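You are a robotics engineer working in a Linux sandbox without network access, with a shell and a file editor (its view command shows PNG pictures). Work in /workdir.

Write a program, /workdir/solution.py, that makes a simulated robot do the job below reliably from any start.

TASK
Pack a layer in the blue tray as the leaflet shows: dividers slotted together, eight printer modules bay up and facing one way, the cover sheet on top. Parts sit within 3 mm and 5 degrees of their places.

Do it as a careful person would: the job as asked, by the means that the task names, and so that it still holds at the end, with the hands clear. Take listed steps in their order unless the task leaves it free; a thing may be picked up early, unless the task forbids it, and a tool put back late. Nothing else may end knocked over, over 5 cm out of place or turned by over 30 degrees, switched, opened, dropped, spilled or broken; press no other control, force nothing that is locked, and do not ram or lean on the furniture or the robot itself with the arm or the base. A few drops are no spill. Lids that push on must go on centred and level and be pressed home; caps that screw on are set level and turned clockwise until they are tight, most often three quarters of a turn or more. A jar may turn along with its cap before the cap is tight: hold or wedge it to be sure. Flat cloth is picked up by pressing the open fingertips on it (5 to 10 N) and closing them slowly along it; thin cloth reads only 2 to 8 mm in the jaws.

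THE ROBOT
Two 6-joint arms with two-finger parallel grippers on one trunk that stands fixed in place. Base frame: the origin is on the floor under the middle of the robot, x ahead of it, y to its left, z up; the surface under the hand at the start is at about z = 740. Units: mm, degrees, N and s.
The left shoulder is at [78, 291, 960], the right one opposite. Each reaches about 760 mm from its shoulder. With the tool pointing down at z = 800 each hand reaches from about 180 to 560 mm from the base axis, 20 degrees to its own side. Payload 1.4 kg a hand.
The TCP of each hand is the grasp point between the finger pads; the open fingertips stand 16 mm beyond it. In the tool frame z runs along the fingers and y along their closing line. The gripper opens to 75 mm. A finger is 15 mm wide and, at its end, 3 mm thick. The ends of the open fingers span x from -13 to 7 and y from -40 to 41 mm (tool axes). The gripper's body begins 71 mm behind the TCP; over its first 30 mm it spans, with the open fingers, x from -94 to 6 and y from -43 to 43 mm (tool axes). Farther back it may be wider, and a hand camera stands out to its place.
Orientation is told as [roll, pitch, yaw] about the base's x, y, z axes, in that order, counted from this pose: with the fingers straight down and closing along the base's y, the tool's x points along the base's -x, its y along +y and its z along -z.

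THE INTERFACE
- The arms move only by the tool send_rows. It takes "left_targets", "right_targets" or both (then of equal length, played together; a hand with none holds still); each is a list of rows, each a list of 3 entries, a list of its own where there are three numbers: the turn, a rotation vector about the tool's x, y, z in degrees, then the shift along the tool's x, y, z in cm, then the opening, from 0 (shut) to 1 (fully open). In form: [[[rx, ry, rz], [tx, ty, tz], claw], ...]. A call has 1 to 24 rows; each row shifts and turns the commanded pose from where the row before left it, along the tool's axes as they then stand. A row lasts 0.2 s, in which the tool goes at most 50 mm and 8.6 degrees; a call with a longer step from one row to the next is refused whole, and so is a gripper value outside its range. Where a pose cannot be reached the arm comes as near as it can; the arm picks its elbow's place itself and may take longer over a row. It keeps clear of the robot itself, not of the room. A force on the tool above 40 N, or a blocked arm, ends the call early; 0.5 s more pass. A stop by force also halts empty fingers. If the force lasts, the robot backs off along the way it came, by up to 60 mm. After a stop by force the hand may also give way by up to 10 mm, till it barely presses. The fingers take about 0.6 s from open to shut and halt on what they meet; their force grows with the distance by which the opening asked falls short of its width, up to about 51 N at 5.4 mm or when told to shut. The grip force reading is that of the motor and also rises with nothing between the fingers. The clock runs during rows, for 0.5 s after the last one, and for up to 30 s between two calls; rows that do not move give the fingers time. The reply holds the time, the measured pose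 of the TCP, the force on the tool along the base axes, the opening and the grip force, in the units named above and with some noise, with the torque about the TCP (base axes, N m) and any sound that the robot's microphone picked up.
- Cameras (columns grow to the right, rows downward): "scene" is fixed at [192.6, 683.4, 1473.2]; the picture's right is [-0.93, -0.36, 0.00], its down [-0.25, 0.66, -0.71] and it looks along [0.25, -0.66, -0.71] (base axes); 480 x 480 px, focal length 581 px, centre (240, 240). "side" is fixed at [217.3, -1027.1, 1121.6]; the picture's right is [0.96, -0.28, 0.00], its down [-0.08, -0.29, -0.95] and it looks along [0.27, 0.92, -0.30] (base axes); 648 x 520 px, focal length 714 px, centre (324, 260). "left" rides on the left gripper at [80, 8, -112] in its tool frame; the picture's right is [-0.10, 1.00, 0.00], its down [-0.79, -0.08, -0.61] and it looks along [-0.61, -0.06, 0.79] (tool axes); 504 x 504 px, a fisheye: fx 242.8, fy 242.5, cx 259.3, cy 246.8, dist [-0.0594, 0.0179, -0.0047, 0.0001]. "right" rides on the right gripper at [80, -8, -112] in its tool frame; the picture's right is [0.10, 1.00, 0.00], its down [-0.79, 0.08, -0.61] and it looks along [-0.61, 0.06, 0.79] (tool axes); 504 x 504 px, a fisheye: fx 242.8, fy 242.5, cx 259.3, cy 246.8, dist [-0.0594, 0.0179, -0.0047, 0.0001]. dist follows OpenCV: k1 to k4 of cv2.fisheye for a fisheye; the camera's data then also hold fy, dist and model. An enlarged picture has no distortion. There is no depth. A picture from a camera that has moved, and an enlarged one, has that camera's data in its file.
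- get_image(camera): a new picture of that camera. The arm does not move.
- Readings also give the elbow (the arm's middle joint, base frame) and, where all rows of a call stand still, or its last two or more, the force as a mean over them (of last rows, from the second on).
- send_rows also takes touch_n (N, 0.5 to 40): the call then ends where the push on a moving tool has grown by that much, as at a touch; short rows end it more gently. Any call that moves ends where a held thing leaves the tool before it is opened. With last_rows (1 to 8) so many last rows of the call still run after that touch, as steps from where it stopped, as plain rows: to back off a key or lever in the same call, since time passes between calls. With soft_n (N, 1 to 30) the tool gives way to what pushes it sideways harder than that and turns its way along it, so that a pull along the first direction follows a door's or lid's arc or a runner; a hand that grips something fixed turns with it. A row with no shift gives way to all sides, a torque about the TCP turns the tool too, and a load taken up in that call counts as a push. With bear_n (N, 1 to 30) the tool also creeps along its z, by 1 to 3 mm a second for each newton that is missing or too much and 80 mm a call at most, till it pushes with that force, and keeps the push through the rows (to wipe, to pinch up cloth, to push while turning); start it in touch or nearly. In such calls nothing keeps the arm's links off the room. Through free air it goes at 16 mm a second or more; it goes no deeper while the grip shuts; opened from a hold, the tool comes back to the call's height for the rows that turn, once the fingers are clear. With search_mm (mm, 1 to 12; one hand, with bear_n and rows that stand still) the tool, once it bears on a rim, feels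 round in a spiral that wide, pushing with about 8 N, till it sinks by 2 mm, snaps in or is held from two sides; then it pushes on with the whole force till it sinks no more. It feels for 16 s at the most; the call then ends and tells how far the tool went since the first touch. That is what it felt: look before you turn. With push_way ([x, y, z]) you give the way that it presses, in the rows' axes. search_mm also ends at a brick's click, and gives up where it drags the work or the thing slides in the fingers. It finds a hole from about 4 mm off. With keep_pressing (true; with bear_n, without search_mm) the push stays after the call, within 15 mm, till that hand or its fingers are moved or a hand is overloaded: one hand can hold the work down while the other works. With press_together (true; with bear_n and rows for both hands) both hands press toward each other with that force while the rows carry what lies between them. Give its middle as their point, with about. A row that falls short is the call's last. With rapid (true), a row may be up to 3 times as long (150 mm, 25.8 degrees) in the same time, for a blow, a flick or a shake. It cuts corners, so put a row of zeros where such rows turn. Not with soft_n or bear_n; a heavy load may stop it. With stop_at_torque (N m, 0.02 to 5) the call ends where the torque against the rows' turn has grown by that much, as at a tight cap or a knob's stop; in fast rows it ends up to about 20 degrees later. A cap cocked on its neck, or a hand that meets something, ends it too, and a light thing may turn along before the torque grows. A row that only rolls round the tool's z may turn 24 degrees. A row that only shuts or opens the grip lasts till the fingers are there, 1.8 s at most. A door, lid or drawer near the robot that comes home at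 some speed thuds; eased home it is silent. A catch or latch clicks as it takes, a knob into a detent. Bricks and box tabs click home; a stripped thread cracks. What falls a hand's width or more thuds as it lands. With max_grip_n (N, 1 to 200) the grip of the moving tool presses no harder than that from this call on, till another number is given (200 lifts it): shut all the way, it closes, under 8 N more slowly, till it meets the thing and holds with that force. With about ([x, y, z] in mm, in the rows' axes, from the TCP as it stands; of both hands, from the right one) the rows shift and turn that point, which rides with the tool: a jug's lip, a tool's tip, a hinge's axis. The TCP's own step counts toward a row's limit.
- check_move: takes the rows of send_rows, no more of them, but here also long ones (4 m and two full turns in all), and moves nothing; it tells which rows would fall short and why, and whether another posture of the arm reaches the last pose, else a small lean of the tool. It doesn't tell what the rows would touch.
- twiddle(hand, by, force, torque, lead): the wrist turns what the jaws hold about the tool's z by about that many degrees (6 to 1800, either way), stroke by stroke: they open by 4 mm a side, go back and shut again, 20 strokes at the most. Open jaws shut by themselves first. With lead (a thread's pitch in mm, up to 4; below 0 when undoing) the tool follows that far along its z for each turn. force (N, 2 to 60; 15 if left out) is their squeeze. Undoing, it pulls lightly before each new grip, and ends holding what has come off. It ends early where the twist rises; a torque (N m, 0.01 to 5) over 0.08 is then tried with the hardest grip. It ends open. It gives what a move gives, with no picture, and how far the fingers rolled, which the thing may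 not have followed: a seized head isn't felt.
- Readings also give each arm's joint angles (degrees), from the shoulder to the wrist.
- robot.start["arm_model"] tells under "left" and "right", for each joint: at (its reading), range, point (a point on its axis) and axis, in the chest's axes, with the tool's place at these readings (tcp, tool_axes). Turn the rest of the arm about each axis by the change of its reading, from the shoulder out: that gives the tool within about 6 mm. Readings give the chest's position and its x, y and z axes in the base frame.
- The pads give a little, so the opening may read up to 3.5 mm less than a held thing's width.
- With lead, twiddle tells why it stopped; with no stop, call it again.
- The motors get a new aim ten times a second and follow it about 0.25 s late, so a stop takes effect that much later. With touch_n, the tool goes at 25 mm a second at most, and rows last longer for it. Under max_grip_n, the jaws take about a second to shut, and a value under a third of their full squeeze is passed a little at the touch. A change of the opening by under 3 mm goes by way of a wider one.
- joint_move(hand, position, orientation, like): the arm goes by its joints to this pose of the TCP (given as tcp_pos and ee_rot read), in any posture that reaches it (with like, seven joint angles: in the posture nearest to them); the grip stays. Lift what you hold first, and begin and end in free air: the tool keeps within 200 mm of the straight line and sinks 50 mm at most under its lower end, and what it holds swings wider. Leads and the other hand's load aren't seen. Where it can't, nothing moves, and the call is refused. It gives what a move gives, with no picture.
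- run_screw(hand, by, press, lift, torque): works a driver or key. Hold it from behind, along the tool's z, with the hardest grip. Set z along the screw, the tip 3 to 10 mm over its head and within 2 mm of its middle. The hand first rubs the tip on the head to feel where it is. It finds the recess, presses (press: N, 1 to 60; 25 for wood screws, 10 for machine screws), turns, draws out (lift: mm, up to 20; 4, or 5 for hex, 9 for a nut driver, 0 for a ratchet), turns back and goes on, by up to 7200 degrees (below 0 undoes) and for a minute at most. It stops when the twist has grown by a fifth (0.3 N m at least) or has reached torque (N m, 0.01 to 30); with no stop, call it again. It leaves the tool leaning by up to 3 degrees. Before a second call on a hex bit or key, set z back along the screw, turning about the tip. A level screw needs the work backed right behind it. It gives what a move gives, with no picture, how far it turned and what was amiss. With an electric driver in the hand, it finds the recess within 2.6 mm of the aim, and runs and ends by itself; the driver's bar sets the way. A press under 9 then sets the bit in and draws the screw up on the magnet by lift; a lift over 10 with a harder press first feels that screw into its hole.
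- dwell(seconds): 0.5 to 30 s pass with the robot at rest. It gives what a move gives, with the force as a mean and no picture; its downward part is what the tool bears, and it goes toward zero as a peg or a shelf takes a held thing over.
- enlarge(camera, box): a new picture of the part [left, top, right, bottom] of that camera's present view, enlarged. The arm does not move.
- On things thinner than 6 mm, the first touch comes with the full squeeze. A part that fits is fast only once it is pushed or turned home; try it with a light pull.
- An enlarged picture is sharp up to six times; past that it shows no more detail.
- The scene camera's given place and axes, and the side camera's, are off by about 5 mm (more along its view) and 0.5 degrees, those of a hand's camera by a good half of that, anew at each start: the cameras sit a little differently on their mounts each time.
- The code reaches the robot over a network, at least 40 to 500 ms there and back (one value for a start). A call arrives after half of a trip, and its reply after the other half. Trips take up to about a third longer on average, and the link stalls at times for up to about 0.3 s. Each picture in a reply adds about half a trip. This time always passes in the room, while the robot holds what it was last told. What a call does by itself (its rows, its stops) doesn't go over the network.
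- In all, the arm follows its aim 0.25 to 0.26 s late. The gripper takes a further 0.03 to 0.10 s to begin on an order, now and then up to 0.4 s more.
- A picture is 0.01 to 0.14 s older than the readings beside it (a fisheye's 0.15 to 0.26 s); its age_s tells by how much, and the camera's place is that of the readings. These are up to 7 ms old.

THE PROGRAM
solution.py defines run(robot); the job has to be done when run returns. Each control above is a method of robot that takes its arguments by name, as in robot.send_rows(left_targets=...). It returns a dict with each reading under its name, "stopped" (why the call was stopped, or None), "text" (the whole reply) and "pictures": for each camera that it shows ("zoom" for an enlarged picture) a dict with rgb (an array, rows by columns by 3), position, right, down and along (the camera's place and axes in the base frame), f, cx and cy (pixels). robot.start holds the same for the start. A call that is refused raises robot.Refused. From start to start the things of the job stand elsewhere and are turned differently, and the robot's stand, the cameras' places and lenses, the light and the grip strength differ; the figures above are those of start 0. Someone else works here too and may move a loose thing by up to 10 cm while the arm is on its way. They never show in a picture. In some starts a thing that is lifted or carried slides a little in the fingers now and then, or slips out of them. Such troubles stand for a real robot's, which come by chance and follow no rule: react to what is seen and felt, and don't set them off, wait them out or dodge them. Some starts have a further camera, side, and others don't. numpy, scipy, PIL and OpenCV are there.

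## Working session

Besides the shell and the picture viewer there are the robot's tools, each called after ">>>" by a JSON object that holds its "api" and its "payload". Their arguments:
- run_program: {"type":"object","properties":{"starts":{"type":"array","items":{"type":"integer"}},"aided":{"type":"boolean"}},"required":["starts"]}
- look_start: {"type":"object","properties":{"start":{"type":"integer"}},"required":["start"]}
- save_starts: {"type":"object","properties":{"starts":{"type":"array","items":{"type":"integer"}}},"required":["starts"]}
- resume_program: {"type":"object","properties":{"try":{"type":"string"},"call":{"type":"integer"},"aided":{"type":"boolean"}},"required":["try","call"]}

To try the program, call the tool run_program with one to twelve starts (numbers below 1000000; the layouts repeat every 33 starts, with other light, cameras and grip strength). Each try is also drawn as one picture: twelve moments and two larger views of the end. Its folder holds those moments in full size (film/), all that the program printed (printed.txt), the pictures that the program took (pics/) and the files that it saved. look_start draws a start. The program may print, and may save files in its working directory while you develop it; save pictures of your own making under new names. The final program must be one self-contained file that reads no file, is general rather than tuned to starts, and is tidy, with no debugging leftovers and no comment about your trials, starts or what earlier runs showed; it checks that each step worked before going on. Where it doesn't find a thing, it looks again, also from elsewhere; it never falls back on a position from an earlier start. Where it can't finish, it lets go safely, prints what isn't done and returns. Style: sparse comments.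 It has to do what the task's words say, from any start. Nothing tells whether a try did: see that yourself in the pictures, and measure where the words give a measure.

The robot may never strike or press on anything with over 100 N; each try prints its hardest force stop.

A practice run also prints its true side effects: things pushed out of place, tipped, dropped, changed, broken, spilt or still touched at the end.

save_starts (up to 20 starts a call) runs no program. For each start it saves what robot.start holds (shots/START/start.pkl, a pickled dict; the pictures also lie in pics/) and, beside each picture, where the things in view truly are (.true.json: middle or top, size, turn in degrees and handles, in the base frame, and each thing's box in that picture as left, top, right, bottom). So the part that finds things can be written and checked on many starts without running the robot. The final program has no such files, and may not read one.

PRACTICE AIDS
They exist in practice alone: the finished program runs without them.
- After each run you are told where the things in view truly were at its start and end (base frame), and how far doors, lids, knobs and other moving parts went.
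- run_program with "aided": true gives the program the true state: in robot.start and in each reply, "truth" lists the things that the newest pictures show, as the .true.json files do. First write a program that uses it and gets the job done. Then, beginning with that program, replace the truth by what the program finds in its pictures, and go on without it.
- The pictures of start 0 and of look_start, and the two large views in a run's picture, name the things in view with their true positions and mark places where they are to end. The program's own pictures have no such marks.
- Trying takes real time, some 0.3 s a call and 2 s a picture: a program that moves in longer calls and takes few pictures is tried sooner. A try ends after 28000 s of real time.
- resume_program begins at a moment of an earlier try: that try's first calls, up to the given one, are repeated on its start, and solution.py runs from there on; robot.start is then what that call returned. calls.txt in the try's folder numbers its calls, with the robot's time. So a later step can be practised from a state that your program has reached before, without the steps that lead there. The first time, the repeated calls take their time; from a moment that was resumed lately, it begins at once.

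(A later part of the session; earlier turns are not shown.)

```bash
cd /workdir; cat dev/vis.py dev/strips.py
```

```text
from kin import *  # dev
from log import *  # dev

NONE, BLUE, DARK, TAN, WHITE, MIXED = range(6)
MAT = np.array([61.0, 120.0, 133.0])


class View:
    """A picture with its lens model and the body that stands for its camera."""

    def __init__(self, pic, camera, mat=None):
        self.pic = pic  # dev
        self.camera = camera
        self.rgb = np.asarray(pic["rgb"], np.float32)
        self.f = np.array([pic["f"], pic.get("fy", pic["f"])], float)
        self.c = np.array([pic["cx"], pic["cy"]], float) - 0.5
        self.k = np.asarray(pic["dist"], float) if "dist" in pic else None
        self.size = np.array(self.rgb.shape[1::-1])
        self.soft = cv2.GaussianBlur(self.rgb, (0, 0), 0.7)
        pixels = self.soft[::4, ::4].reshape(-1, 3)
        r, g, b = pixels.T
        on_mat = (g > 1.6 * r) & (g > 50) & (b < 1.3 * g)
        self.mat = np.median(pixels[on_mat], 0) if mat is None and on_mat.sum() > 150 else mat
        if self.mat is None:
            self.mat = MAT

    def _bend(self, t):
        return t * (1 + t ** 2 * (self.k[0] + t ** 2 * (self.k[1] + t ** 2 * (self.k[2] + t ** 2 * self.k[3]))))

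    def project(self, X):
        if self.k is None:
            return self.c + self.f * X[..., :2] / np.maximum(X[..., 2:], 1e-3)
        r = np.maximum(np.hypot(X[..., 0], X[..., 1]), 1e-9)
        t = np.minimum(np.arctan2(r, X[..., 2]), 1.6)
        return self.c + self.f * X[..., :2] * (self._bend(t) / r)[..., None]

    def pixels(self, points):
        return self.project(apply(inv(self.camera.world), points))

    def rays(self, uv):
        p = (np.asarray(uv, float) - self.c) / self.f
        r = np.maximum(np.hypot(p[..., 0], p[..., 1]), 1e-9)
        t = np.arctan(r)
        if self.k is not None:
            t = r.copy()
            for _ in range(6):
                t = np.minimum(t + r - self._bend(t), 1.6)
        return np.concatenate([p * (np.sin(t) / r)[..., None], np.cos(t)[..., None]], -1)

    def inside(self, uv, pad=2.0):
        ok = np.all((uv > pad) & (uv < self.size - 1 - pad), -1)
        if self.k is not None:
            ok &= np.hypot(uv[..., 0] - self.c[0], uv[..., 1] - self.c[1]) < 250 - pad
        return ok

    def sample(self, uv, image=None):
        image = self.soft if image is None else image
        m = uv.astype(np.float32)
        return cv2.remap(image, m[..., 0], m[..., 1], cv2.INTER_LINEAR, borderMode=cv2.BORDER_REPLICATE)


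class Shape:
    """A union of convex parts, with points along their edges."""

    def __init__(self, parts, spacing):
        hulls, points = [], []
        for vertices, material in parts:
            hull = ConvexHull(vertices)
            hulls.append(np.unique(hull.equations.round(5) + 0.0, axis=0))
            for i, (tri, near) in enumerate(zip(hull.simplices, hull.neighbors)):
                for k in range(3):
                    n1, n2 = hull.equations[i, :3], hull.equations[near[k], :3]
                    a, b = hull.points[np.delete(tri, k)]
                    length = np.linalg.norm(b - a)
                    if near[k] < i or n1 @ n2 > 0.99999 or length < 0.45 * spacing:
                        continue
                    count = max(1, round(length / spacing))
                    for s in (np.arange(count) + 0.5) / count:
                        points.append(np.r_[a + s * (b - a), (b - a) / length, n1, n2, material])
        self.planes = np.tile([0, 0, 0, -1.0], (len(hulls), max(map(len, hulls)), 1))
        for i, h in enumerate(hulls):
            self.planes[i, :len(h)] = h
        self.materials = np.array([m for _, m in parts])
        self.parts = [v for v, _ in parts]
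        self.bounds = box(*zip(np.vstack(self.parts).min(0), np.vstack(self.parts).max(0)))
        self.radius = np.linalg.norm(self.bounds[-1] - self.bounds[0]) / 2
        self.middles = np.array([(v.min(0) + v.max(0)) / 2 for v, _ in parts])
        self.radii = np.array([np.linalg.norm(v - m, axis=1).max() for (v, _), m in zip(parts, self.middles)])
        e = np.array(points)
        e = e[self.distance(e[:, :3]) > -0.05]
        self.point, self.tangent, self.n1, self.n2, self.material = e[:, :3], e[:, 3:6], e[:, 6:9], e[:, 9:12], e[:, 12]

    def distance(self, X):
        """A lower bound of the distance to the shape; negative inside."""
        return (np.einsum("pfk,nk->npf", self.planes[..., :3], X) + self.planes[..., 3]).max(2).min(1)

    def cast(self, origin, dirs):
        """Range and material of the first hit along each unit ray."""
        depth, material = np.full(len(dirs), np.inf), np.zeros(len(dirs), int)
        to = self.middles - origin
        ray, part = np.nonzero((to ** 2).sum(1) - (dirs @ to.T) ** 2 < self.radii ** 2)
        if len(ray):
            slope = np.einsum("nfk,nk->nf", self.planes[part, :, :3], dirs[ray]) + 1e-12
            t = -(self.planes[..., :3] @ origin + self.planes[..., 3])[part] / slope
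            enter = np.where(slope < 0, t, 0).max(1)
            hit = np.nonzero(enter < np.where(slope > 0, t, np.inf).min(1))[0]
            hit = hit[np.argsort(-enter[hit])]
            depth[ray[hit]], material[ray[hit]] = enter[hit], self.materials[part[hit]]
        return depth, material


class Body:
    """A shape at a pose, in the base frame or on the body that carries it."""

    def __init__(self, shape, pose, on=None):
        self.shape, self.pose, self.on = shape, pose.copy(), on
        self.seen, self.shares = 0, np.zeros(3)
        self.cov = np.eye(6) * 1e6

    @property
    def world(self):
        return self.pose if self.on is None else self.on.world @ self.pose

    @property
    def corners(self):
        return apply(self.world, self.shape.bounds)

    @property
    def spread(self):
        return np.sqrt(np.diag(self.cov))

    @property
    def score(self):
        """The share of its edges that matched, in the worse of its two level directions."""
        return float(self.shares[:2].min())

    def lineage(self):
        return [self] + ([] if self.on is None else self.on.lineage())

    def put_on(self, carrier):
        self.pose = self.world if carrier is None else inv(carrier.world) @ self.world
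        self.on = carrier


def cast_all(placed, dirs):
    depth, material = np.full(len(dirs), np.inf), np.zeros(len(dirs), int)
    for shape, T in placed:
        middle = apply(T, shape.bounds.mean(0))
        i = np.nonzero(middle @ middle - np.maximum(dirs @ middle, 0) ** 2 < shape.radius ** 2)[0]
        if len(i):
            d, m = shape.cast(-T[:3, :3].T @ T[:3, 3], dirs[i] @ T[:3, :3])
            nearer = d < depth[i]
            depth[i[nearer]], material[i[nearer]] = d[nearer], m[nearer]
    return depth, material


def outline(view, shape, T, placed, limit=450):
    """Edge points of a shape, at T from the camera, that show between two materials."""
    eye = -T[:3, :3].T @ T[:3, 3]
    look = shape.point - eye
    f1, f2 = (look * shape.n1).sum(1) < 0, (look * shape.n2).sum(1) < 0
    X = apply(T, shape.point)
    uv = view.project(X)
    i = np.nonzero(((f1 ^ f2) | (f1 & (shape.material == WHITE))) & view.inside(uv, 5) & (X[:, 2] > 5))[0]
    X, uv = X[i], uv[i]
    along = view.project(X + 0.1 * shape.tangent[i] @ T[:3, :3].T) - uv
    speed = np.linalg.norm(along, axis=1) + 1e-9
    normal = along[:, ::-1] * [1, -1] / speed[:, None]
    reach = np.linalg.norm(X, axis=1)
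    steps = np.array([-2.2, -0.5, 0.0, 0.5, 2.2])
    depth, material = cast_all(placed, view.rays(uv[:, None] + steps[:, None] * normal[:, None]).reshape(-1, 3))
    depth, material = depth.reshape(-1, 5), material.reshape(-1, 5)
    a, b = material[:, 1], material[:, 3]
    ok = (a != b) & (a == material[:, 0]) & (b == material[:, 4]) & (np.maximum(a, b) != MIXED)
    ok &= (depth[:, 2] > reach - 1.0) & (speed > 0.02 * view.f[0] / reach)
    ok &= (a == shape.material[i]) | (b == shape.material[i])
    keep = np.nonzero(ok)[0]
    if len(keep) > limit:
        keep = keep[np.linspace(0, len(keep) - 1, limit).astype(int)]
    normal = normal * np.where(b > a, 1, -1)[:, None]
    return shape.point[i[keep]], uv[keep], normal[keep], np.maximum(a, b)[keep], reach[keep]


def match_edges(view, uv, normal, kind, radius):
    """Offset along each normal of the best edge into the leading material, whether there is one, and its weight."""
    step = 0.5 if radius.max() < 8 else 1.0
    inward = round(2 / step)
    half = int(min(radius.max(), 60) / step) + 1
    offsets = np.arange(-half - 1, half + inward + 1) * step
    at = uv[:, None] + offsets[None, :, None] * normal[:, None]
    side = (normal[:, ::-1] * [1, -1])[:, None]
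    rgb = sum(view.sample(at + s * side) for s in (-1.5, 0, 1.5)) * (MAT / view.mat / 3) + 1
    r, g, b, low, high = rgb[..., 0], rgb[..., 1], rgb[..., 2], rgb.min(2), rgb.max(2)
    which = [kind[:, None] == k for k in (WHITE, TAN, DARK)]
    level = np.select(which, [low, r - b, 0.9 * low - 1.6 * high], 2.5 * (b - 1.11 * g))
    belongs = np.select(which, [ramp(low / high, 0.6, 0.75), ramp(r / b, 0.85, 1.1), ramp(low - high, -60, -35)],
                        ramp(b / g, 1.15, 1.22))
    rise = np.gradient(level, step, axis=1) * view.inside(at, 1)
    size = 2 * half + 1
    left, mid, right = rise[:, :size], rise[:, 1:size + 1], rise[:, 2:size + 2]
    offsets = offsets[1:size + 1]
    far = np.abs(offsets) / radius[:, None]
    merit = np.minimum(mid, 30) * belongs[:, 1 + inward:]
    merit = np.where((mid >= left) & (mid > right) & (merit > 3) & (far <= 1), merit * (1 - 0.6 * far), 0)
    n, j = np.arange(len(uv)), merit.argmax(1)
    curve = np.minimum(left[n, j] - 2 * mid[n, j] + right[n, j], -1e-6)
    shift = offsets[j] + step * np.clip(0.5 * (left[n, j] - right[n, j]) / curve, -1, 1)
    return shift, merit[n, j] > 0, np.clip(mid[n, j] / 12, 0, 1)


def pixel_jacobian(view, T, points, normal):
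    """Pixels of a body's points, and their change along the normals per twist of the body."""
    X = apply(T, points)
    uv = view.project(X)
    grad = np.stack([((view.project(X + 0.01 * e) - uv) * normal).sum(1) * 100 for e in np.eye(3)], 1) @ T[:3, :3]
    return uv, np.c_[grad, np.radians(np.cross(points, grad))]


def fit(views, bodies, measured, free, radii):
    """Moves the free bodies (body: sigma) till the edges of the measured ones match; search radii in mm."""
    slot = {b: slice(6 * i, 6 * i + 6) for i, b in enumerate(free)}
    start = {b: b.pose.copy() for b in free}
    prior = np.concatenate([1 / np.maximum(sigma, 1e-4) ** 2 for sigma in free.values()])
    for radius in radii:
        found = []
        for view in views:
            to_camera = inv(view.camera.world)
            placed = [(b.shape, to_camera @ b.world) for b in bodies]
            for b in measured:
                points, uv, normal, kind, reach = outline(view, b.shape, to_camera @ b.world, placed)
                if len(points):
                    span = np.maximum(radius * view.f[0] / reach, 2.0)
                    shift, ok, weight = match_edges(view, uv, normal, kind, span)
                    found.append((b, view, points, uv + shift[:, None] * normal, normal, weight * ok, span, reach))
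        for step in range(3):
            H = np.diag(prior)
            g = -prior * np.concatenate([untwist(inv(start[b]) @ b.pose) for b in free])
            tally = {b: np.zeros((2, 3)) for b in measured}
            for b, view, points, edge, normal, weight, span, reach in found:
                uv, own = pixel_jacobian(view, inv(view.camera.world) @ b.world, points, normal)
                J = np.zeros((len(points), len(prior)))
                for sign, line in ((1, b.lineage()), (-1, view.camera.lineage())):
                    for carrier in line:
                        if carrier in free:
                            J[:, slot[carrier]] += sign * own @ adjoint(inv(b.world) @ carrier.world)
                e = ((edge - uv) * normal).sum(1)
                w = weight / (np.maximum(0.45, span / (3 + 2 * step)) ** 2 + e ** 2) / 6
                H += (J.T * w) @ J
                g += J.T @ (w * e)
                across = own[:, :3] ** 2 / (own[:, :3] ** 2).sum(1, keepdims=True)
                close = (weight > 0) & (np.abs(e) < np.maximum(1.0, 0.6 * view.f[0] / reach))
                tally[b] += [across[close].sum(0), across.sum(0)]
            delta = np.linalg.solve(H, g)
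            for b in free:
                b.pose = b.pose @ twist(delta[slot[b]])
    cov = np.linalg.inv(H)
    for b in free:
        b.cov = cov[slot[b], slot[b]]
    for b, (matched, seen) in tally.items():
        b.seen, b.shares = round(seen.sum()), (matched + 1) / (seen + 2)
from eyes import *  # dev

RIM, SEAT = 22.5, 15.0
SEATS = [frame([0, 0, SEAT])] + [frame([x, 0, SEAT], rz(90)) for x in (0, 82, -82)]
STRIP_IN_HAND = (3, 0.4, 2, 1, 1.5, 0.3)
PINCH_GAUGE = gauge(TIPS, (2.5, 1.2, 1.5, 1.5, 1.5, 0.7))


class Dividers(Scene):
    """Slots the dividers into the tray."""

    def __init__(self, robot):
        super().__init__(robot)
        self.rack = self.rack_home = None

    def find_rack(self):
        self.rack = Body(RACK, self.tray.pose @ frame([0, -165, 0]))
        strips = [Body(SHORT if i else LONG, frame([0, 45 - 30 * i, 16]), self.rack) for i in range(4)]
        self.things = [b for b in self.things if b.shape not in (RACK, LONG, SHORT)] + [self.rack] + strips
        self.look_for(self.right, self.rack, TABLE + 13, "rack")
        self.rack_home = self.rack.pose[:3, 3]
        note("rack", versus(self.rack, "rack"))  # dev

    def plan_divider(self, strip, seat, shove=(0, 0, 0), pull=(0, 0, 0)):
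        """The best (merit, grip, lean in the rack) for a divider, were the rack shoved and the tray pulled so."""
        arm, best = self.right, (-99.0, None, 0)
        spots = (0, -41, 41, -62, 62) if strip.shape is LONG else (-22,)
        for x, tilt, flip in itertools.product(spots, range(-20, 45, 5), (0, 180)):
            grip = frame(R=rz(flip)) @ pinch([x, 0, 1], 0, tilt)
            ends = [frame(pull) @ self.tray.pose @ seat @ frame(R=rz(turned)) @ grip for turned in (0, 180)]
            there = max(comfort(arm, T, lifted(T, 45)) for T in ends)
            for lean in (0, 5, -5, 9, -9, 13, -13) if there > 4 else ():
                T = frame(shove) @ strip.world @ frame(R=rx(lean)) @ grip
                room = min(there, comfort(arm, T, lifted(T, 60)))
                merit = 3 * min(room, 10) + 0.5 * min(room, 25) - 0.25 * abs(tilt - 5) - 0.08 * abs(x + 20) - abs(lean)
                if room > 4 and merit > best[0]:
                    best = merit, grip, lean
                if room >= min(there, 12):
                    break
        return best

    def slide(self, arm, shift):
        """Drags what the fingers hold over the table, aiming beyond by what the wrist gives."""
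        goal, lead = frame(shift) @ arm.pose, np.zeros(3)
        for _ in range(3):
            arm.line(frame(lead) @ goal, step=4, free=False)
            left = (goal[:3, 3] - arm.pose[:3, 3]) * [1, 1, 0]
            note("slide", shift, left)  # dev
            if np.linalg.norm(left) < 4:
                break
            lead = np.clip(lead + left, -25, 25)

    def draw_tray(self):
        """Draws the tray nearer by its wall, where the long divider's seat is beyond the arm's reach."""
        arm, strip = self.right, next(b for b in self.things if b.shape is LONG)
        way = (root("right") - self.tray.pose[:3, 3]) * [1, 1, 0]
        way /= np.linalg.norm(way)
        pull = next((d for d in range(0, 36, 5) if self.plan_divider(strip, SEATS[0], pull=d * way)[0] > 20), 36)
        note("pull", pull)  # dev
        if not pull:
            return
        grips = [frame([x, -70, 0], rz(flip)) @ pinch([0, 0, 13], 0, tilt) for x in (25, 45) for flip in (0, 180) for tilt in (0, 15)]
        grip = max(grips, key=lambda G: comfort(arm, self.tray.pose @ G, lifted(self.tray.pose @ G, 50)))
        arm.jaws(24)
        arm.travel(arm.above(self.tray.pose @ grip))
        if not self.relocate(arm, self.tray, TABLE + 22):
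            raise Trouble("the tray was lost from sight")
        arm.line(lifted(self.tray.pose @ grip, 16), self.tray.pose @ grip, step=8)
        arm.jaws(0)
        before = arm.pose
        if arm.width > 1:
            self.slide(arm, max(pull, 15) * way)
        self.tray.pose = level(arm.pose @ inv(before) @ self.tray.pose, TABLE)
        arm.follow([arm.q], free=False)
        arm.jaws(20)
        arm.line(lifted(arm.pose, 25), free=False)

    def needed_shove(self):
        """How far the rack has to go from the stand for its last divider to come within reach."""
        last = [b for b in self.things if b.on is self.rack][-1]
        allowed = 42 - np.linalg.norm(self.rack.pose[:3, 3] - self.rack_home)
        shove = 0
        while shove < allowed and self.plan_divider(last, SEATS[-1], shove=(shove, 0, 0))[0] < 22:
            shove += 6
        return np.clip(shove, 0, max(allowed, 0))

    def pick_divider(self, strip, seat):
        """Pinches a divider and draws it out of the rack."""
        arm, rack = self.right, self.rack
        arm.jaws(OPENING)
        for attempt in range(4):
            _, grip, lean = self.plan_divider(strip, seat)
            if grip is None:
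                self.look_for(arm, rack, TABLE + 13, "rack")
                raise Trouble("a divider is out of reach")
            taken, before = frame(R=rx(lean)) @ grip, rack.pose
            arm.travel(lifted(strip.world @ taken, 60))
            if not self.relocate(arm, rack, TABLE + 13):
                self.look_for(arm, rack, TABLE + 13, "rack")
            elif np.linalg.norm(untwist(inv(before) @ rack.pose)) < 10 and comfort(arm, strip.world @ taken) > 3.5:
                break
        else:
            raise Trouble("the rack does not stay in view")
        arm.jaws(22)
        arm.line(lifted(strip.world @ taken, 18))
        self.study([arm.picture()], {rack: flat(2, 0.7), strip: flat(0.7, 0.3), arm.hand: HAND_SIGMA}, FINE, "strip")
        if strip.shares[1] < 0.5:
            raise Trouble("a divider is not in its slot")
        arm.line(strip.world @ taken, step=6)
        arm.trim(strip.world @ taken, PINCH_GAUGE)
        arm.jaws(0)
        x, _, z, _, pitch, _ = untwist(inv(strip.world @ taken) @ arm.pose)
        note("gripped", arm.width, lean, untwist(inv(strip.world @ taken) @ arm.pose))  # dev
        if not 1.0 < arm.width < 6:
            raise Trouble("a divider was missed")
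        arm.grasp(strip, inv(grip @ twist([x, 0, z, 0, pitch, 0])))
        shove = self.needed_shove() if strip.shape is SHORT and any(b.on is rack for b in self.things) else 0
        if shove > 3:
            before = arm.pose
            self.slide(arm, np.array([shove, 0, 0]))
            rack.pose = frame((arm.pose - before)[:3, 3] * [1, 1, 0]) @ rack.pose
        arm.line(strip.world @ lifted(inv(strip.pose), 16), step=6, free=False)

    def both_views(self, body):
        return [self.right.picture(), self.left.picture(np.vstack([self.tray.corners, body.corners]))]

    def watch_divider(self, strip, seat, radii=FINE, tag=""):
        """The strip's lower corners, from their places on the rim above the seat, as both cameras show them."""
        views = self.both_views(strip)
        free = {self.tray: flat(3, 1), self.right.hand: HAND_SIGMA, self.left.hand: WATCHER_SIGMA, strip: STRIP_IN_HAND}
        self.study(views, free, radii, tag)
        if strip.score < 0.5:
            slides = [strip.pose @ twist([x, 0, 0, 0, pitch, 0]) for x in (0, 14, -14) for pitch in (0, 4, -4)]
            self.choose(views, strip, slides, {**free, strip: (6, 0.4, 5, 1, 4, 0.3)}, (12,) + NEAR, strip.score, 0.7, "slid")
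        if min(self.tray.shares[1], strip.shares[1]) < 0.5:
            raise Trouble("the divider or the tray was lost from sight")
        note("   ends", tag, self.ends(strip, seat).ravel(), self.tray.shares, strip.shares)  # dev
        return self.ends(strip, seat)

    def ends(self, strip, seat):
        corners = box(strip.shape.bounds[[0, -1], 0], (0,), (-11,))
        return apply(inv(self.tray.pose @ seat) @ strip.world, corners) - corners - [0, 0, RIM - SEAT + 11]

    def swing(self, strip, seat, joint=1):
        """How the strip's lower corners move, in the seat's axes, per degree of a joint."""
        motion = adjoint(inv(strip.pose)) @ self.right.response()[:, joint]
        corners = box(strip.shape.bounds[[0, -1], 0], (0,), (-11,))
        axes = (inv(self.tray.pose @ seat) @ strip.world)[:3, :3]
        return (motion[:3] + np.cross(np.radians(motion[3:]), corners)) @ axes.T

    def dip(self, strip, seat, end, depth):
        """Lowers an end between its ribs by the shoulder alone, whose path has no scatter, wagging it a little."""
        arm, wag = self.right, min(1.2 / abs(self.swing(strip, seat, 5)[end, 1]), 1.3)
        for attempt in range(2):
            height, rate = self.ends(strip, seat)[end, 2], -self.swing(strip, seat)[end, 2]
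            heights = np.linspace(min(height, 1.0), -depth - 2 * attempt, 10)
            arm.follow([arm.q + [0, (height - h) / rate, 0, 0, 0, wag * s]
                        for h, s in zip(heights, (0, 1, 1, -1, -1, 1, 1, -1, -1, 0))], free=False)
            ends = self.watch_divider(strip, seat, NEAR, "dip")[:end + 1]
            if np.abs(ends[:, 1]).max() > 2.5 or ends[0, 0] > 2.8 or ends[end, 2] > 0 > ends[0, 0] + 0.3:
                return False
            if ends[:, 2].max() < -3.2:
                return True
        return False

    def enter_near(self, strip, seat, inset):
        """Tilts the strip and dips its near end between the ribs, inset from the wall."""
        arm, half, hover = self.right, strip.shape.bounds[-1, 0], 3.0
        corner, pitch = frame([-half, 0, -11]), math.degrees(5.5 / half)
        for attempt in range(5):
            motion = self.swing(strip, seat)[0]
            slant = motion[:2] / motion[2]
            place = frame([inset - half + (hover + 1) * slant[0], hover * slant[1], RIM - SEAT + hover], ry(-pitch))
            goal = self.tray.pose @ seat @ place @ inv(corner) @ inv(strip.pose)
            scale = gauge(strip.pose @ corner @ frame(R=ry(pitch)), (0.8, 0.7, 1.6, 2.5, pitch / 6, pitch / 10), slant)
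            note("   steer", inset, slant, scale @ untwist(inv(arm.pose) @ goal))  # dev
            if attempt and np.abs(scale @ untwist(inv(arm.pose) @ goal)).max() < 1.3:
                break
            arm.trim(goal, scale)
            self.watch_divider(strip, seat, tag="steer")
        return self.dip(strip, seat, 0, 7.0)

    def enter_far(self, strip, seat):
        """Slides the near end up to the wall, brings the far end over its ribs, and dips it."""
        half = strip.shape.bounds[-1, 0]
        for attempt in range(4):
            (near, far), motion = self.ends(strip, seat), self.swing(strip, seat)
            slant = motion[1, :2] / motion[1, 2]
            gap, aside = np.array([near[0], far[1]]) - slant * far[2]
            push = gap + 1.8 if gap > (0.3 if attempt else -0.8) else 0.0
            if push == 0 and abs(aside) < 1.0 and far[2] > 0:
                break
            rise = np.clip(far[2], 2, 5) - far[2]
            tolerance = np.array([0.9, 0.5, 1.3, 2.5, 35 / half, 25 / half])
            turns = np.degrees([0, -(rise + 0.5 * (near[2] + 6)), -aside + slant[1] * rise]) / (2 * half)
            miss = np.r_[-push, -aside, rise, turns] / tolerance
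            self.right.nudge(miss, gauge(strip.pose @ frame([half, 0, -11]), tolerance, slant), free=False)
            if self.watch_divider(strip, seat, tag="align")[0, 2] > -2:
                return False
        return self.dip(strip, seat, 1, 8.0)

    def post_watcher(self, place, azimuth):
        """Brings the left camera to where it sees the tray's ends and a place in it from the side."""
        for elevation in (38, 50, 30):
            self.vantage(self.left, place[:3, 3], 380, elevation, azimuth, beside=True)
            self.left.picture()
            view = self.left.picture(self.tray.corners, 0.1)
            if self.choose([view], self.tray, [self.tray.pose], {self.tray: flat(3, 1), self.left.hand: WATCHER_SIGMA}, WIDE, 0.4):
                return
        self.look_for(self.left, self.tray, TABLE + 22, "tray")
        raise Trouble("the tray was lost from sight")

    def seat_divider(self, strip, seat):
        arm, inset = self.right, 1.1
        for attempt in range(3):
            turns = [seat @ frame(R=rz(a)) for a in (0, 180)]
            seat, before = max(turns, key=lambda S: comfort(arm, self.tray.pose @ S @ inv(strip.pose))), self.tray.pose
            arm.travel(self.tray.pose @ seat @ frame([0, 0, 36]) @ inv(strip.pose))
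            if not self.relocate(arm, self.tray, TABLE + 22, least=0.2) or self.tray.shares[1] < 0.6:
                self.look_for(arm, self.tray, TABLE + 22, "tray")
            elif np.linalg.norm(untwist(inv(before) @ self.tray.pose)) < 15:
                break
        self.post_watcher(self.tray.pose @ seat, 138 if strip.shape is LONG else 120)
        if self.swing(strip, seat)[:, 0].mean() > 0:
            seat, strip.pose = seat @ frame(R=rz(180)), strip.pose @ frame(R=rz(180))
        for attempt in range(8):
            self.watch_divider(strip, seat, NEAR, "over")
            if not self.enter_near(strip, seat, inset):
                x, y, z = self.ends(strip, seat)[0]
                inset += 0.9 if z > -1.5 and x < 1.5 else -0.7 if x > 2.5 else 0
                print(NAMES[id(strip.shape)][0] + "0", end=" ")  # dev
            elif self.enter_far(strip, seat):
                arm.line(self.tray.pose @ seat @ frame([0, 0, -2.5]) @ inv(strip.pose), step=3, free=False)
                ends = self.watch_divider(strip, seat, NEAR, "down") + [0, 0, RIM - SEAT + 11]
                print(NAMES[id(strip.shape)][0] + "2", end=" ")  # dev
                if np.abs(ends).max() < 2.5:
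                    return seat
            else: print(NAMES[id(strip.shape)][0] + "1", end=" ")  # dev
            arm.line(lifted(arm.pose, 7 - self.ends(strip, seat)[:, 2].min()), step=5, free=False)
        raise Trouble("a divider does not go in")

    def place_divider(self, index):
        arm = self.right
        if arm.held is None:
            strips = [b for b in self.things if b.on is self.rack and b.shape is (SHORT if index else LONG)]
            if not strips:
                raise Trouble("a divider is missing from the rack")
            self.pick_divider(strips[0], SEATS[index])
        strip = arm.held
        seat = self.seat_divider(strip, SEATS[index])
        arm.release(16, self.tray)
        strip.pose = seat
        arm.line(lifted(arm.pose, 30), step=8, free=False)
        note("left", in_tray("divider"))  # dev
```

```bash
cd /workdir; cat dev/kin.py dev/find.py dev/dbg.py dev/cellfit.py dev/mock.py dev/plan0.py
```

```text
import collections
import itertools
import math

import numpy as np
import cv2
from scipy.spatial import ConvexHull
from scipy.spatial.transform import Rotation

DOWN = np.diag([-1.0, 1.0, -1.0])


def rx(a):
    c, s = math.cos(math.radians(a)), math.sin(math.radians(a))
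    return np.array([[1, 0, 0], [0, c, -s], [0, s, c]])


def ry(a):
    c, s = math.cos(math.radians(a)), math.sin(math.radians(a))
    return np.array([[c, 0, s], [0, 1, 0], [-s, 0, c]])


def rz(a):
    c, s = math.cos(math.radians(a)), math.sin(math.radians(a))
    return np.array([[c, -s, 0], [s, c, 0], [0, 0, 1]])


def frame(p=(0, 0, 0), R=None):
    T = np.eye(4)
    T[:3, 3] = p
    if R is not None:
        T[:3, :3] = R
    return T


def inv(T):
    return frame(-T[:3, :3].T @ T[:3, 3], T[:3, :3].T)


def apply(T, pts):
    return np.asarray(pts, float) @ T[:3, :3].T + T[:3, 3]


def rotvec(R):
    axis = np.array([R[2, 1] - R[1, 2], R[0, 2] - R[2, 0], R[1, 0] - R[0, 1]]) / 2
    sine, cosine = math.sqrt(axis @ axis), (np.trace(R) - 1) / 2
    if cosine < -0.99:
        return np.degrees(Rotation.from_matrix(R).as_rotvec())
    return axis * math.degrees(math.atan2(sine, cosine) / max(sine, 1e-12))


def turn(v):
    return cv2.Rodrigues(np.radians(np.asarray(v, float)))[0]


def twist(v):
    return frame(v[:3], turn(v[3:]))


def untwist(T):
    return np.r_[T[:3, 3], rotvec(T[:3, :3])]


def adjoint(T):
    """Turns a twist (mm, degrees) in the frame T into one in T's parent."""
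    R = T[:3, :3]
    return np.block([[R, np.radians(np.cross(T[:3, 3], R.T)).T], [np.zeros((3, 3)), R]])


def between(A, B, s):
    return frame(A[:3, 3] + s * (B[:3, 3] - A[:3, 3]), A[:3, :3] @ turn(s * rotvec(A[:3, :3].T @ B[:3, :3])))


def lifted(T, dz):
    return frame([0, 0, dz]) @ T


def level(T, z):
    return frame([T[0, 3], T[1, 3], z], rz(yaw_of(T)))


def pointing(p, yaw=0.0, tilt=0.0, lean=0.0):
    """A tool frame: turned by yaw, tilted about the closing line (away from the camera), leant across it."""
    return frame(p, rz(yaw) @ ry(-tilt) @ rx(lean) @ DOWN)


def box(x, y, z):
    return np.array([(a, b, c) for a in x for b in y for c in z], float)


def ramp(x, low, high):
    return np.clip((x - low) / (high - low), 0, 1)


def wrap(a):
    return (a + 180.0) % 360.0 - 180.0


def yaw_of(T):
    return math.degrees(math.atan2(T[1, 0], T[0, 0]))


def rpy_frame(p, rpy):
    return frame(p, rz(rpy[2]) @ ry(rpy[1]) @ rx(rpy[0]) @ DOWN)


UPPER, FORE, FORE_ANGLE, WRIST = 264.0, math.hypot(245, 60), math.degrees(math.atan2(60, 245)), 74.0
TCP_FROM_WRIST = np.array([44.0, 0.0, 166.3])
Q_LOW = np.array([-110.0, -25, 14, -88, -88, -118])
Q_HIGH = np.array([110.0, 118, 175, 88, 88, 118])


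def root(side):
    return np.array([60.0, 300.0 if side == "left" else -300.0, 960.0])


def chain(side, q):
    """Shoulder, elbow, wrist joint, wrist centre and tool frame for joint angles q."""
    R1 = rz(q[0])
    shoulder = root(side) + R1 @ [20.0, 0, 0]
    elbow = shoulder + R1 @ ry(q[1]) @ [0, 0, UPPER]
    joint4 = elbow + R1 @ ry(q[1] + q[2] - 90) @ [245.0, 0, 60.0]
    R4 = R1 @ ry(q[1] + q[2] + q[3] - 180)
    wrist = joint4 + R4 @ [0, 0, -WRIST]
    R = R4 @ rx(q[4]) @ rz(q[5]) @ DOWN
    return shoulder, elbow, joint4, wrist, frame(wrist + R @ TCP_FROM_WRIST, R)


def fk(side, q):
    return chain(side, q)[4]


def ik(side, T):
    """Joint angles for a tool frame, or None beyond the arm's length; limits are not applied."""
    w = T[:3, 3] - T[:3, :3] @ TCP_FROM_WRIST - root(side)
    q1 = math.degrees(math.atan2(w[1], w[0]))
    M = rz(-q1) @ T[:3, :3] @ DOWN
    pitch = math.atan2(M[0, 2], M[2, 2])
    q5 = -math.degrees(math.asin(max(-1.0, min(1.0, M[1, 2]))))
    q6 = math.degrees(math.atan2(M[1, 0], M[1, 1]))
    r = math.hypot(w[0], w[1]) - 20.0 + WRIST * math.sin(pitch)
    h = w[2] + WRIST * math.cos(pitch)
    c = (r * r + h * h - UPPER ** 2 - FORE ** 2) / (2 * UPPER * FORE)
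    if abs(c) > 1:
        return None
    bend = math.acos(c)
    q2 = math.degrees(math.atan2(r, h) - math.atan2(FORE * math.sin(bend), UPPER + FORE * c))
    q3 = math.degrees(bend) + FORE_ANGLE
    return np.array([q1, q2, q3, wrap(math.degrees(pitch) + 180 - q2 - q3), q5, q6])


def margin(q):
    return -1.0 if q is None else float(min((q - Q_LOW).min(), (Q_HIGH - q).min()))


HAND_BALLS = np.array([(-8, 0, 21, 44), (-21, 0, -24, 71), (-28, 0, -53, 83), (-79, 0, -76, 78), (-44, 0, -170, 77),
                       (84, 0, -129, 36)], float)


def stand_gap(side, T):
    """How far a hand stays outside the zone round the robot's stand in which it would be held back."""
    x, y, z = apply(T, HAND_BALLS[:, :3]).T
    plate = np.array([x - 141, np.abs(y) - 405, z - 851, 777 - z])
    column = np.array([np.hypot(x - root(side)[0], y - root(side)[1]) - 35, z - 980])
    mast = np.array([np.hypot(x, y) - 70])
    gaps = [np.linalg.norm(np.maximum(d, 0), axis=0) + np.minimum(d.max(0), 0) for d in (plate, column, mast)]
    return float((np.min(gaps, 0) - HAND_BALLS[:, 3]).min())


def skeleton(side, q):
    shoulder, elbow, joint4, wrist, T = chain(side, q)
    links = [np.linspace(a, b, 5)[1:] for a, b in ((shoulder, elbow), (elbow, joint4))]
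    return np.vstack(links + [apply(T, HAND_BALLS[:, :3])])


def apart(a, b):
    return float(np.linalg.norm(a[:, None] - b, axis=2).min())


def jacobian(side, q):
    """Tool shift (mm) and turn (degrees), base axes, per degree of each joint."""
    shoulder, elbow, joint4, wrist, T = chain(side, q)
    R1 = rz(q[0])
    R4 = R1 @ ry(q[1] + q[2] + q[3] - 180)
    axes = np.array([[0, 0, 1.0], R1[:, 1], R1[:, 1], R1[:, 1], R4[:, 0], -T[:3, 2]])
    points = np.array([root(side), shoulder, elbow, joint4, wrist, wrist])
    return np.vstack([np.radians(np.cross(axes, T[:3, 3] - points)).T, axes.T])


def read_joints(side, reply):
    """Joint angles, refined with the finer TCP reading."""
    a = reply[side + "_joint angles"]
    s = -1.0 if side == "left" else 1.0
    q = np.array([s * a[0], a[1], a[3], a[4], -s * (a[5] - 90), -s * a[6]])
    T = fk(side, q)
    M = rpy_frame(reply[side + "_tcp_pos"], reply[side + "_ee_rot"])
    w = np.array([0.4] * 3 + [1.0] * 3)
    A = np.vstack([jacobian(side, q) * w[:, None], np.eye(6)])
    b = np.r_[np.r_[M[:3, 3] - T[:3, 3], rotvec(M[:3, :3] @ T[:3, :3].T)] * w, np.zeros(6)]
    return q + np.linalg.lstsq(A, b, rcond=None)[0]
from arm import *  # dev


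def overhead(view, riders, centre, reach, z, cell):
    """Colour classes on a level grid at height z, and the base position of the grid's first cell."""
    steps = np.arange(-reach, reach + 1e-6, cell)
    X = np.stack(np.broadcast_arrays(centre[0] + steps[None], centre[1] + steps[:, None], z), -1)
    uv = view.pixels(X)
    hidden = np.zeros(view.rgb.shape[:2], np.uint8)
    for body in riders:
        for part in body.shape.parts:
            spots = np.concatenate([(part[:, None] * s + part[None] * (1 - s)).reshape(-1, 3) for s in (0.25, 0.5)])
            spots = np.clip(view.pixels(apply(body.world, spots)), -3000, 3000)
            cv2.fillConvexPoly(hidden, cv2.convexHull(spots.astype(np.int32)), 1)
    valid = view.inside(uv) & (view.sample(uv, cv2.dilate(hidden, np.ones((7, 7), np.uint8))) == 0)
    rgb = view.sample(uv, view.rgb) * (MAT / view.mat) + 1
    r, g, b = cv2.GaussianBlur(rgb, (0, 0), 0.6).transpose(2, 0, 1)
    blue = ramp(b / g, 1.18, 1.26) * ramp(b / r, 1.35, 1.5) * ramp(b, 40, 70)
    tan = ramp(r / b, 1.1, 1.35) * ramp(r, 45, 75) * ramp(b / g, 0.35, 0.5)
    mat = ramp(g / r, 1.25, 1.5) * ramp(g, 30, 55) * (1 - blue)
    dark = (1 - mat) * (1 - blue) * (1 - tan) * ramp(-g, -150, -95)
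    size = 2 * round(6 / cell) + 1
    ridge = cv2.morphologyEx(rgb.min(2).astype(np.float32), cv2.MORPH_TOPHAT, np.ones((size, size), np.uint8))
    white = ramp(ridge, 15, 80) * (1 - tan)
    maps = dict(blue=blue, tan=tan, mat=mat, dark=dark, white=white, seen=valid)
    return {k: (m * valid).astype(np.float32) for k, m in maps.items()}, X[0, 0]


def band(x, y, near, far):
    return [(-x, x, y + near, y + far), (-x, x, -y - far, -y - near), (x + near, x + far, -y, y), (-x - far, -x - near, -y, y)]


# How things look from above: height of the origin under the top, grid cell, step and period of yaw,
# and (colour, weight, rectangles) terms.
PATTERNS = {
    TRAY: (22, 3.0, 3, 180, [("blue", 1, [(-165, 165, -71, 71)]), ("mat", -1, [(-165, 165, -71, 71)]),
                             ("blue", -0.7, band(165, 71, 3, 30)), ("mat", 0.3, band(165, 71, 3, 30))]),
    COVER: (1.5, 3.0, 3, 180, [("tan", 1.2, [(-170, 170, -76, 76)]), ("tan", -0.8, band(170, 76, 3, 22)),
                               ("tan", -0.4, [(-33, -15, -9, 9), (15, 33, -9, 9)])]),
    LONG: (11, 2.0, 1.5, 180, [("tan", 1.2, [(-162, 162, -2.5, 2.5)]), ("tan", -1, band(162, 3, 3, 22))]),
    SHORT: (11, 2.0, 3, 180, [("tan", 1.2, [(-68, 68, -2.5, 2.5)]), ("tan", -0.7, band(68, 3, 3, 22)),
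                              ("tan", -0.6, [(-90, -74, -3, 3), (74, 90, -3, 3)])]),
    RACK: (13, 2.0, 3, 180, [("dark", 1, [(-60, 60, -56, 56)]), ("dark", -0.8, band(60, 56, 3, 16)),
                             ("tan", 0.5, [(-60, 60, y - 5, y + 5) for y in (-45, -15, 15, 45)])]),
    MODULE: (14, 1.5, 7.5, 360, [("white", 0.8, [(-28, 28, 20.5, 25.5)]), ("white", -0.5, [(-28, 28, -24, 9)]),
                                 ("dark", 0.6, [(-32, 32, -28, 11)]), ("dark", -0.3, band(36, 30, 2, 12))]),
}


def locate(view, riders, shape, top, centre, reach, count=1, apart=40.0):
    """The likeliest level poses of a shape near a place, as (merit, pose), for a given height of its top."""
    drop, cell, step, period, terms = PATTERNS[shape]
    half = math.ceil(max(math.hypot(max(-r[0], r[1]), max(-r[2], r[3])) for _, _, rects in terms for r in rects) / cell)
    maps, corner = overhead(view, riders, centre, cell * (half + round(reach / cell)), top, cell)
    gy, gx = np.mgrid[-half:half + 1, -half:half + 1] * cell
    best = angle = None
    for yaw in np.arange(0, period, step):
        c, s = math.cos(math.radians(yaw)), math.sin(math.radians(yaw))
        x, y = c * gx + s * gy, c * gy - s * gx
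        kernels = {}
        for colour, weight, rects in terms:
            mask = sum((x >= r[0]) & (x <= r[1]) & (y >= r[2]) & (y <= r[3]) for r in rects)
            kernels[colour] = kernels.get(colour, 0) + weight * mask / mask.sum()
        merit = sum(cv2.matchTemplate(maps[k], v.astype(np.float32), cv2.TM_CCORR) for k, v in kernels.items())
        if best is None:
            best, angle = merit, np.zeros_like(merit)
        angle[merit > best] = yaw
        best = np.maximum(best, merit)
    found = []
    for _ in range(count):
        j, i = np.unravel_index(best.argmax(), best.shape)
        found.append((float(best[j, i]), frame(corner + [(i + half) * cell, (j + half) * cell, -drop], rz(angle[j, i]))))
        cv2.circle(best, (int(i), int(j)), round(apart / cell), -1.0, -1)
    return found
import sys;sys.path.insert(0,'/workdir/dev');sys.path.insert(0,'/workdir')
import pickle,time,glob,json
from vis import *
from mont import mont
np.set_printoptions(precision=2,suppress=True,linewidth=170)
import shapes as _sh
SH={v:next(o for o in list(vars(_sh).values())+list(_sh.FINGERS.values()) if id(o)==k) for k,v in _sh.NAMES.items()}
def draw(view,bodies,scale=2,crop=None,gamma=0.8,only=None):
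    im=cv2.resize((255*(view.rgb[...,::-1]/255)**gamma).astype(np.uint8),None,fx=scale,fy=scale,interpolation=cv2.INTER_CUBIC)
    placed=[(b.shape,inv(view.camera.world)@b.world) for b in bodies]
    for b,(s,T) in zip(bodies,placed):
        if only is not None and b not in only: continue
        p,uv,n,k,reach=outline(view,s,T,placed,2000)
        if not len(p): continue
        sh,ok,w=match_edges(view,uv,n,k,np.maximum(1.2*view.f[0]/reach,2))
        good=ok&(np.abs(sh)<np.maximum(1,.6*view.f[0]/reach))
        for u,g in zip(uv,good):
            cv2.circle(im,tuple(((u+.5)*scale*16-8).round().astype(int)),16,(0,255,0) if g else (0,0,255),-1,cv2.LINE_AA,4)
    if crop is not None:
        c=[int(max(0,x)*scale) for x in crop];im=im[c[1]:c[3],c[0]:c[2]]
    return im
def rundir(run):
    if '_' in run and 'start' not in run: run='%03d_start%s'%(int(run.split('_')[0]),run.split('_')[1])
    return '/workdir/runs/'+run
def load(run,n,which='pose'):
    d=pickle.load(open(glob.glob(f'{rundir(run)}/looks/{n:03d}_*.pkl')[0],'rb'))
    B=[Body(SH.get(b['name']),b[which]) for b in d['bodies']]
    for b,r in zip(B,d['bodies']): b.on=None if r['on'] is None else B[r['on']];b.name=r['name']
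    d['all']=B;d['drawn']=[b for b,r in zip(B,d['bodies']) if r['drawn']];d['measured']=[b for b,r in zip(B,d['bodies']) if r['measured']]
    d['free']={b:r['sigma'] for b,r in zip(B,d['bodies']) if r['sigma'] is not None}
    d['views']=[View(dict(p,rgb=cv2.imdecode(p['rgb'],1)[...,::-1]),B[p['cam']],p['mat']) for p in d['pics']]
    return d
def refit(d,radii=None): fit(d['views'],d['drawn'],d['measured'],d['free'],radii or d['radii'])
def show(run,ns,cols=3,h=504,out='m.png',scale=2,crop=None,bare=False,which='pose',again=False,view=None,every=False):
    ims=[]
    for n in ns:
        d=load(run,n,'before' if again else which)
        if again: refit(d);print(n,[(b.name,b.shares) for b in d['measured']])
        for i,v in enumerate(d['views']):
            if view is not None and i!=view: continue
            im=draw(v,[] if bare else d['drawn'],scale,crop,only=None if every else d['measured'])
            cv2.putText(im,'%d %s'%(n,d['tag']),(8,34),0,1.1,(0,255,255),2);ims.append(im)
    mont(out,ims,cols,h)
if __name__=='__main__':
    a=[x for x in sys.argv[2:] if x.isdigit()];o=dict(x.split('=') for x in sys.argv[2:] if '=' in x)
    show(sys.argv[1],[int(x) for x in a],**{k:eval(v) for k,v in o.items()})
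import sys;sys.path.insert(0,'/workdir/dev')
from dbg import *
from shapes import *
from fitmod import tray_truth
CELLS=[frame([x,y,20]) for y in (35,-35) for x in (123,41,-41,-123)]
def setup(i):
    d=load(i['run'],i['n']);T=tray_truth(d['truth']);tray=[x for x in d['measured'] if x.name=='TRAY'][0];m=[x for x in d['measured'] if x.name=='MODULE'][0]
    B=[b for b in d['drawn'] if b.name!='MODULE'];tr=None
    for t in d['truth']:
        if 'printer' in t['name']:
            P=inv(T)@frame(t['centre'],rz(t['yaw']))
            if t is not None and t['centre']==i['truth']['centre']: tr=P
            elif np.all(np.abs(P[:2,3])<(170,80)): o=Body(MODULE,P,tray);B+=[o,Body(SHADE,np.eye(4),o)]
    return d,tray,m,B+[m,Body(SHADE,np.eye(4),m)],tr
if __name__=='__main__':
    idx=pickle.load(open('dev/idx.pkl','rb'));E=[];ims=[]
    for i in idx:
        if i['tag']!='packed' or i['run'].endswith('101') or i['truth']['tilt']>3: continue
        d,tray,m,B,tr=setup(i);k=int(np.argmin([np.linalg.norm(c[:3,3]-tr[:3,3]) for c in CELLS]))
        m.pose=CELLS[k].copy();free=dict(d['free']);free[m]=np.array([3,3,float(sys.argv[1]),float(sys.argv[2]),float(sys.argv[2]),4.])
        fit(d['views'],B,d['measured'],free,(5,3,1.8,1.2));e=untwist(inv(tr)@m.pose);E.append(np.r_[e,m.shares[:2],tray.shares[:2]])
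        if m.score<.7 or np.abs(e[:2]).max()>1.8 or len(E)%25==0:
            print(i['run'],i['n'],k,E[-1],m.seen)
            if len(ims)<8: v=d['views'][1];uv=v.pixels(m.corners);ims.append(draw(v,B,2,[*uv.min(0)-20,*uv.max(0)+20],0.6,only=[m]))
    E=np.array(E);print(len(E),'\n',np.percentile(E,[5,50,95],axis=0));mont('m.png',ims,4,460)
"""Kinematic stand-in for the robot with ray-cast pictures; catches coding errors only."""
import sys,pickle,os;sys.path.insert(0,'/workdir/dev');sys.path.insert(0,'/workdir')
import numpy as np,cv2,importlib
import solution as S
from layouts import layout
COL=np.array([[61,120,133],[110,140,200],[45,45,48],[200,165,120],[230,230,230],[70,70,70]],np.float32)
HOLLOW=S.Shape([(S.box((31*s,34.5*s),(-29,25),(-16,11)),2) for s in(-1,1)]+[(S.box((-31,31),(-29,-27.4),(-5,11)),2),(S.box((-31,31),(11,24.6),(-8,13.7)),2)],5)
class Refused(Exception):pass
class Mock:
    Refused=Refused
    def __init__(s,n):
        s.start=pickle.load(open(f'/workdir/shots/{n}/start.pkl','rb'));L=layout(n);s.B=[]
        s.q={k:S.read_joints(k,s.start) for k in('left','right')};s.w={'left':75.,'right':75.};s.t=0;s.held={}
        s.T={k:S.fk(k,q) for k,q in s.q.items()}
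        for name,sh,dz in(('layer tray',S.TRAY,-11),('long div',S.LONG,0),('short div',S.SHORT,0),('printer module',S.MODULE,0),('cover sheet',S.COVER,.5)):
            for t in L(name): s.B.append([sh,S.frame(np.add(t['centre'],[0,0,dz]),S.rz(t['yaw'])@S.rx(-t['tilt']))])
        t=L('long div')[0];s.B.append([S.RACK,S.facing(S.frame([*t['centre'][:2],740],S.rz(t['yaw'])),[1,0])@S.frame([0,-45,0])])
    def true(s,k):
        q=s.q[k];return S.fk(k,q+np.hstack([np.eye(6),np.diag(S.gravity_torque(k,q)),np.zeros((6,12))])@S.MODEL_MEAN)
    def reply(s):
        r=dict(stopped=None,text='',clock=s.t,pictures={})
        for k,q in s.q.items():
            T=S.fk(k,q);g=-1. if k=='left' else 1.
            r[k+'_tcp_pos']=T[:3,3];r[k+'_ee_rot']=S.Rotation.from_matrix(T[:3,:3]@S.DOWN).as_euler('xyz',degrees=True)
            r[k+'_joint angles']=[g*q[0],q[1],0,q[2],q[3],90-g*q[4],-g*q[5]];r[k+'_width']=s.w[k];r[k+'_force']=[0,0,0];r[k+'_grasp_force']=0
        return r
    def joint_move(s,hand,position,orientation):
        s.T[hand]=S.rpy_frame(position,orientation);return s.reply()
    def send_rows(s,**a):
        for k in('left','right'):
            for r,t,c in a.get(k+'_targets',[]):
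                s.T[k]=s.T[k]@S.frame(np.array(t)*10,S.turn(r));aim=S.ik(k,s.T[k]);s.t+=.2
                if aim is None: print('mock: aim out of reach');continue
                s.q[k]=np.clip(s.q[k],aim-S.FRICTION,aim+S.FRICTION);H=s.true(k)
                if k in s.held:
                    b,G,w=s.held[k];b[1]=H@G
                    if c*75>w: del s.held[k]
                if k not in s.held:
                    w0,s.w[k]=s.w[k],c*75
                    if c*75<w0:
                        ys=np.arange(-w0/2,w0/2,.25);P=S.apply(H,[(x,y,z) for y in ys for x in(-4,4) for z in(11,12.5)])
                        for b in s.B:
                            i=((HOLLOW if b[0] is S.MODULE else b[0]).distance(S.apply(S.inv(b[1]),P))<0).reshape(-1,4).any(1)
                            if i.any() and np.ptp(ys[i])+.25>c*75:
                                s.w[k]=np.ptp(ys[i])+.25;s.held[k]=(b,S.frame([0,-(ys[i].max()+ys[i].min())/2,0])@S.inv(H)@b[1],s.w[k]);break
        s.t+=.6;return s.reply()
    def render(s,k,pic):
        v=S.View(dict(pic,rgb=np.zeros((504,504,3))),None);g=np.stack(np.meshgrid(np.arange(504),np.arange(504)),-1).reshape(-1,2)
        C=S.inv(s.true(k)@S.MOUNTS[k]);P=[(sh,C@T) for sh,T in s.B]+[(S.FINGERS[i],C@s.true(j)@S.frame([0,i*s.w[j]/2,0])) for i in(-1,1) for j in s.q]
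        m=S.cast_all(P,v.rays(g))[1];pic['rgb']=cv2.GaussianBlur(COL[m].reshape(504,504,3),(0,0),.8).astype(np.uint8);return pic
    def get_image(s,camera):
        r=s.reply();r['pictures'][camera]=s.render(camera,dict(s.start['pictures'][camera]));return r
    def enlarge(s,camera,box):
        p=s.start['pictures'][camera];v=S.View(p,None);d=v.rays(np.array([[box[0],(box[1]+box[3])/2],[box[2],(box[1]+box[3])/2]]));x=d[:,:2]/d[:,2:]
        f=504/(x[1,0]-x[0,0]);r=s.reply();r['pictures']['zoom']=s.render(camera,dict(f=f,cx=-x[0,0]*f,cy=252-x[:,1].mean()*f));return r
if __name__=='__main__':
    d='/workdir/runs/mock_start'+sys.argv[1];os.system(f'rm -rf {d};mkdir -p {d}');os.chdir(d);m=Mock(int(sys.argv[1]))
    def skip(job,i):
        if 5<=i<=8:
            b=[b for b in job.things if b.on is job.rack][0];t=min((t for t in m.B if t[0] is b.shape),key=lambda t:np.linalg.norm(t[1][:3,3]-b.world[:3,3]))
            b.pose,b.on=S.SEATS[i-5],job.tray;t[1]=S.facing(m.B[0][1],[1,0])@b.pose;return True
        if 9<=i<9+int(sys.argv[2]):
            b=job.loose[0];t=min((t for t in m.B if t[0] is b.shape),key=lambda t:np.linalg.norm(t[1][:3,3]-b.world[:3,3]))
            b.pose,b.on=S.CELLS[i-9],job.tray;t[1]=S.facing(m.B[0][1],[1,0])@b.pose;job.packed[i-9]=b;return True
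    S.dev_skip=skip;S.run(m);print('time',m.t)
"""Runs the planners on the true layouts, without a robot."""
import sys,time,pickle;sys.path.insert(0,'/workdir/dev')
from layouts import layout
from modules import *
import log,os
os.chdir('/tmp')
class R: pass
def scene(s,cls=Modules):
    r=R();r.start=pickle.load(open(f'/workdir/shots/{s}/start.pkl','rb'));S=cls(r);L=layout(s)
    t=L('layer tray')[0];S.tray=Body(TRAY,facing(frame([*t['centre'][:2],TABLE],rz(t['yaw'])),[1,0]))
    t=L('long div')[0];T=facing(frame([*t['centre'][:2],TABLE],rz(t['yaw'])),[1,0])
    S.rack=Body(RACK,T@frame([0,-45,0]));S.rack_home=S.rack.pose[:3,3]
    t=L('cover sheet')[0];S.cover=Body(COVER,frame(t['centre'],rz(t['yaw'])))
    S.things=[S.tray,S.rack,S.cover]+[Body(SHORT if i else LONG, frame([0, 45 - 30 * i, 16]), S.rack) for i in range(4)]
    S.things+=[Body(MODULE,frame(t['centre'],rz(t['yaw'])@rx(-t['tilt']*(t['tilt']>15)))) for t in L('printer module') if t['centre'][1]>-300]
    S.floor[:,int((S.rack.pose[0,3]-65+50)/5):]=1
    return S
if __name__=='__main__':
  for s in map(int,sys.argv[1:]):
    t0=time.time();S=scene(s);strips=S.things[3:7]
    way=(root('right')-S.tray.pose[:3,3])*[1,1,0];way/=np.linalg.norm(way)
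    pull=next((d for d in range(0,36,5) if S.plan_divider(strips[0],SEATS[0],pull=d*way)[0]>20),36)
    S.tray.pose=frame(pull*way)@S.tray.pose
    out=['pull %d'%pull]
    for i,b in enumerate(strips):
        m,g,lean=S.plan_divider(b,SEATS[i]);out.append('%.0f/%d'%(m,lean));b.pose,b.on=SEATS[i],S.tray
        if i in(1,2):
            sh=S.needed_shove();S.rack.pose=frame([sh,0,0])@S.rack.pose
            if sh:out.append('shove %d'%sh)
    for i in range(8):
        for k in range(4):
            try: m,p=S.plan_move(i)
            except Trouble as e: out.append('FAIL %s %s'%(e,[b.world[:2,3].round() for b in S.loose]));break
            lean=np.linalg.norm(rotvec((inv(m.grip.held)@m.grip.taken)[:3,:3]))
            out.append('%s%s%s%.0f%s'%(m.arm.side[0],'C' if p.on else 'r',{3.5:'p',15:'h',1.6:'l'}[m.grip.thickness],m.cost,'^%d'%round(lean) if lean>1 else ''))
            m.module.pose,m.module.on=p.pose,p.on
            if p.on: S.packed[i]=m.module;break
        else: out.append('LOOP')
        if i not in S.packed: break
    print(s,*out,'%.0fs'%(time.time()-t0),flush=True)
```

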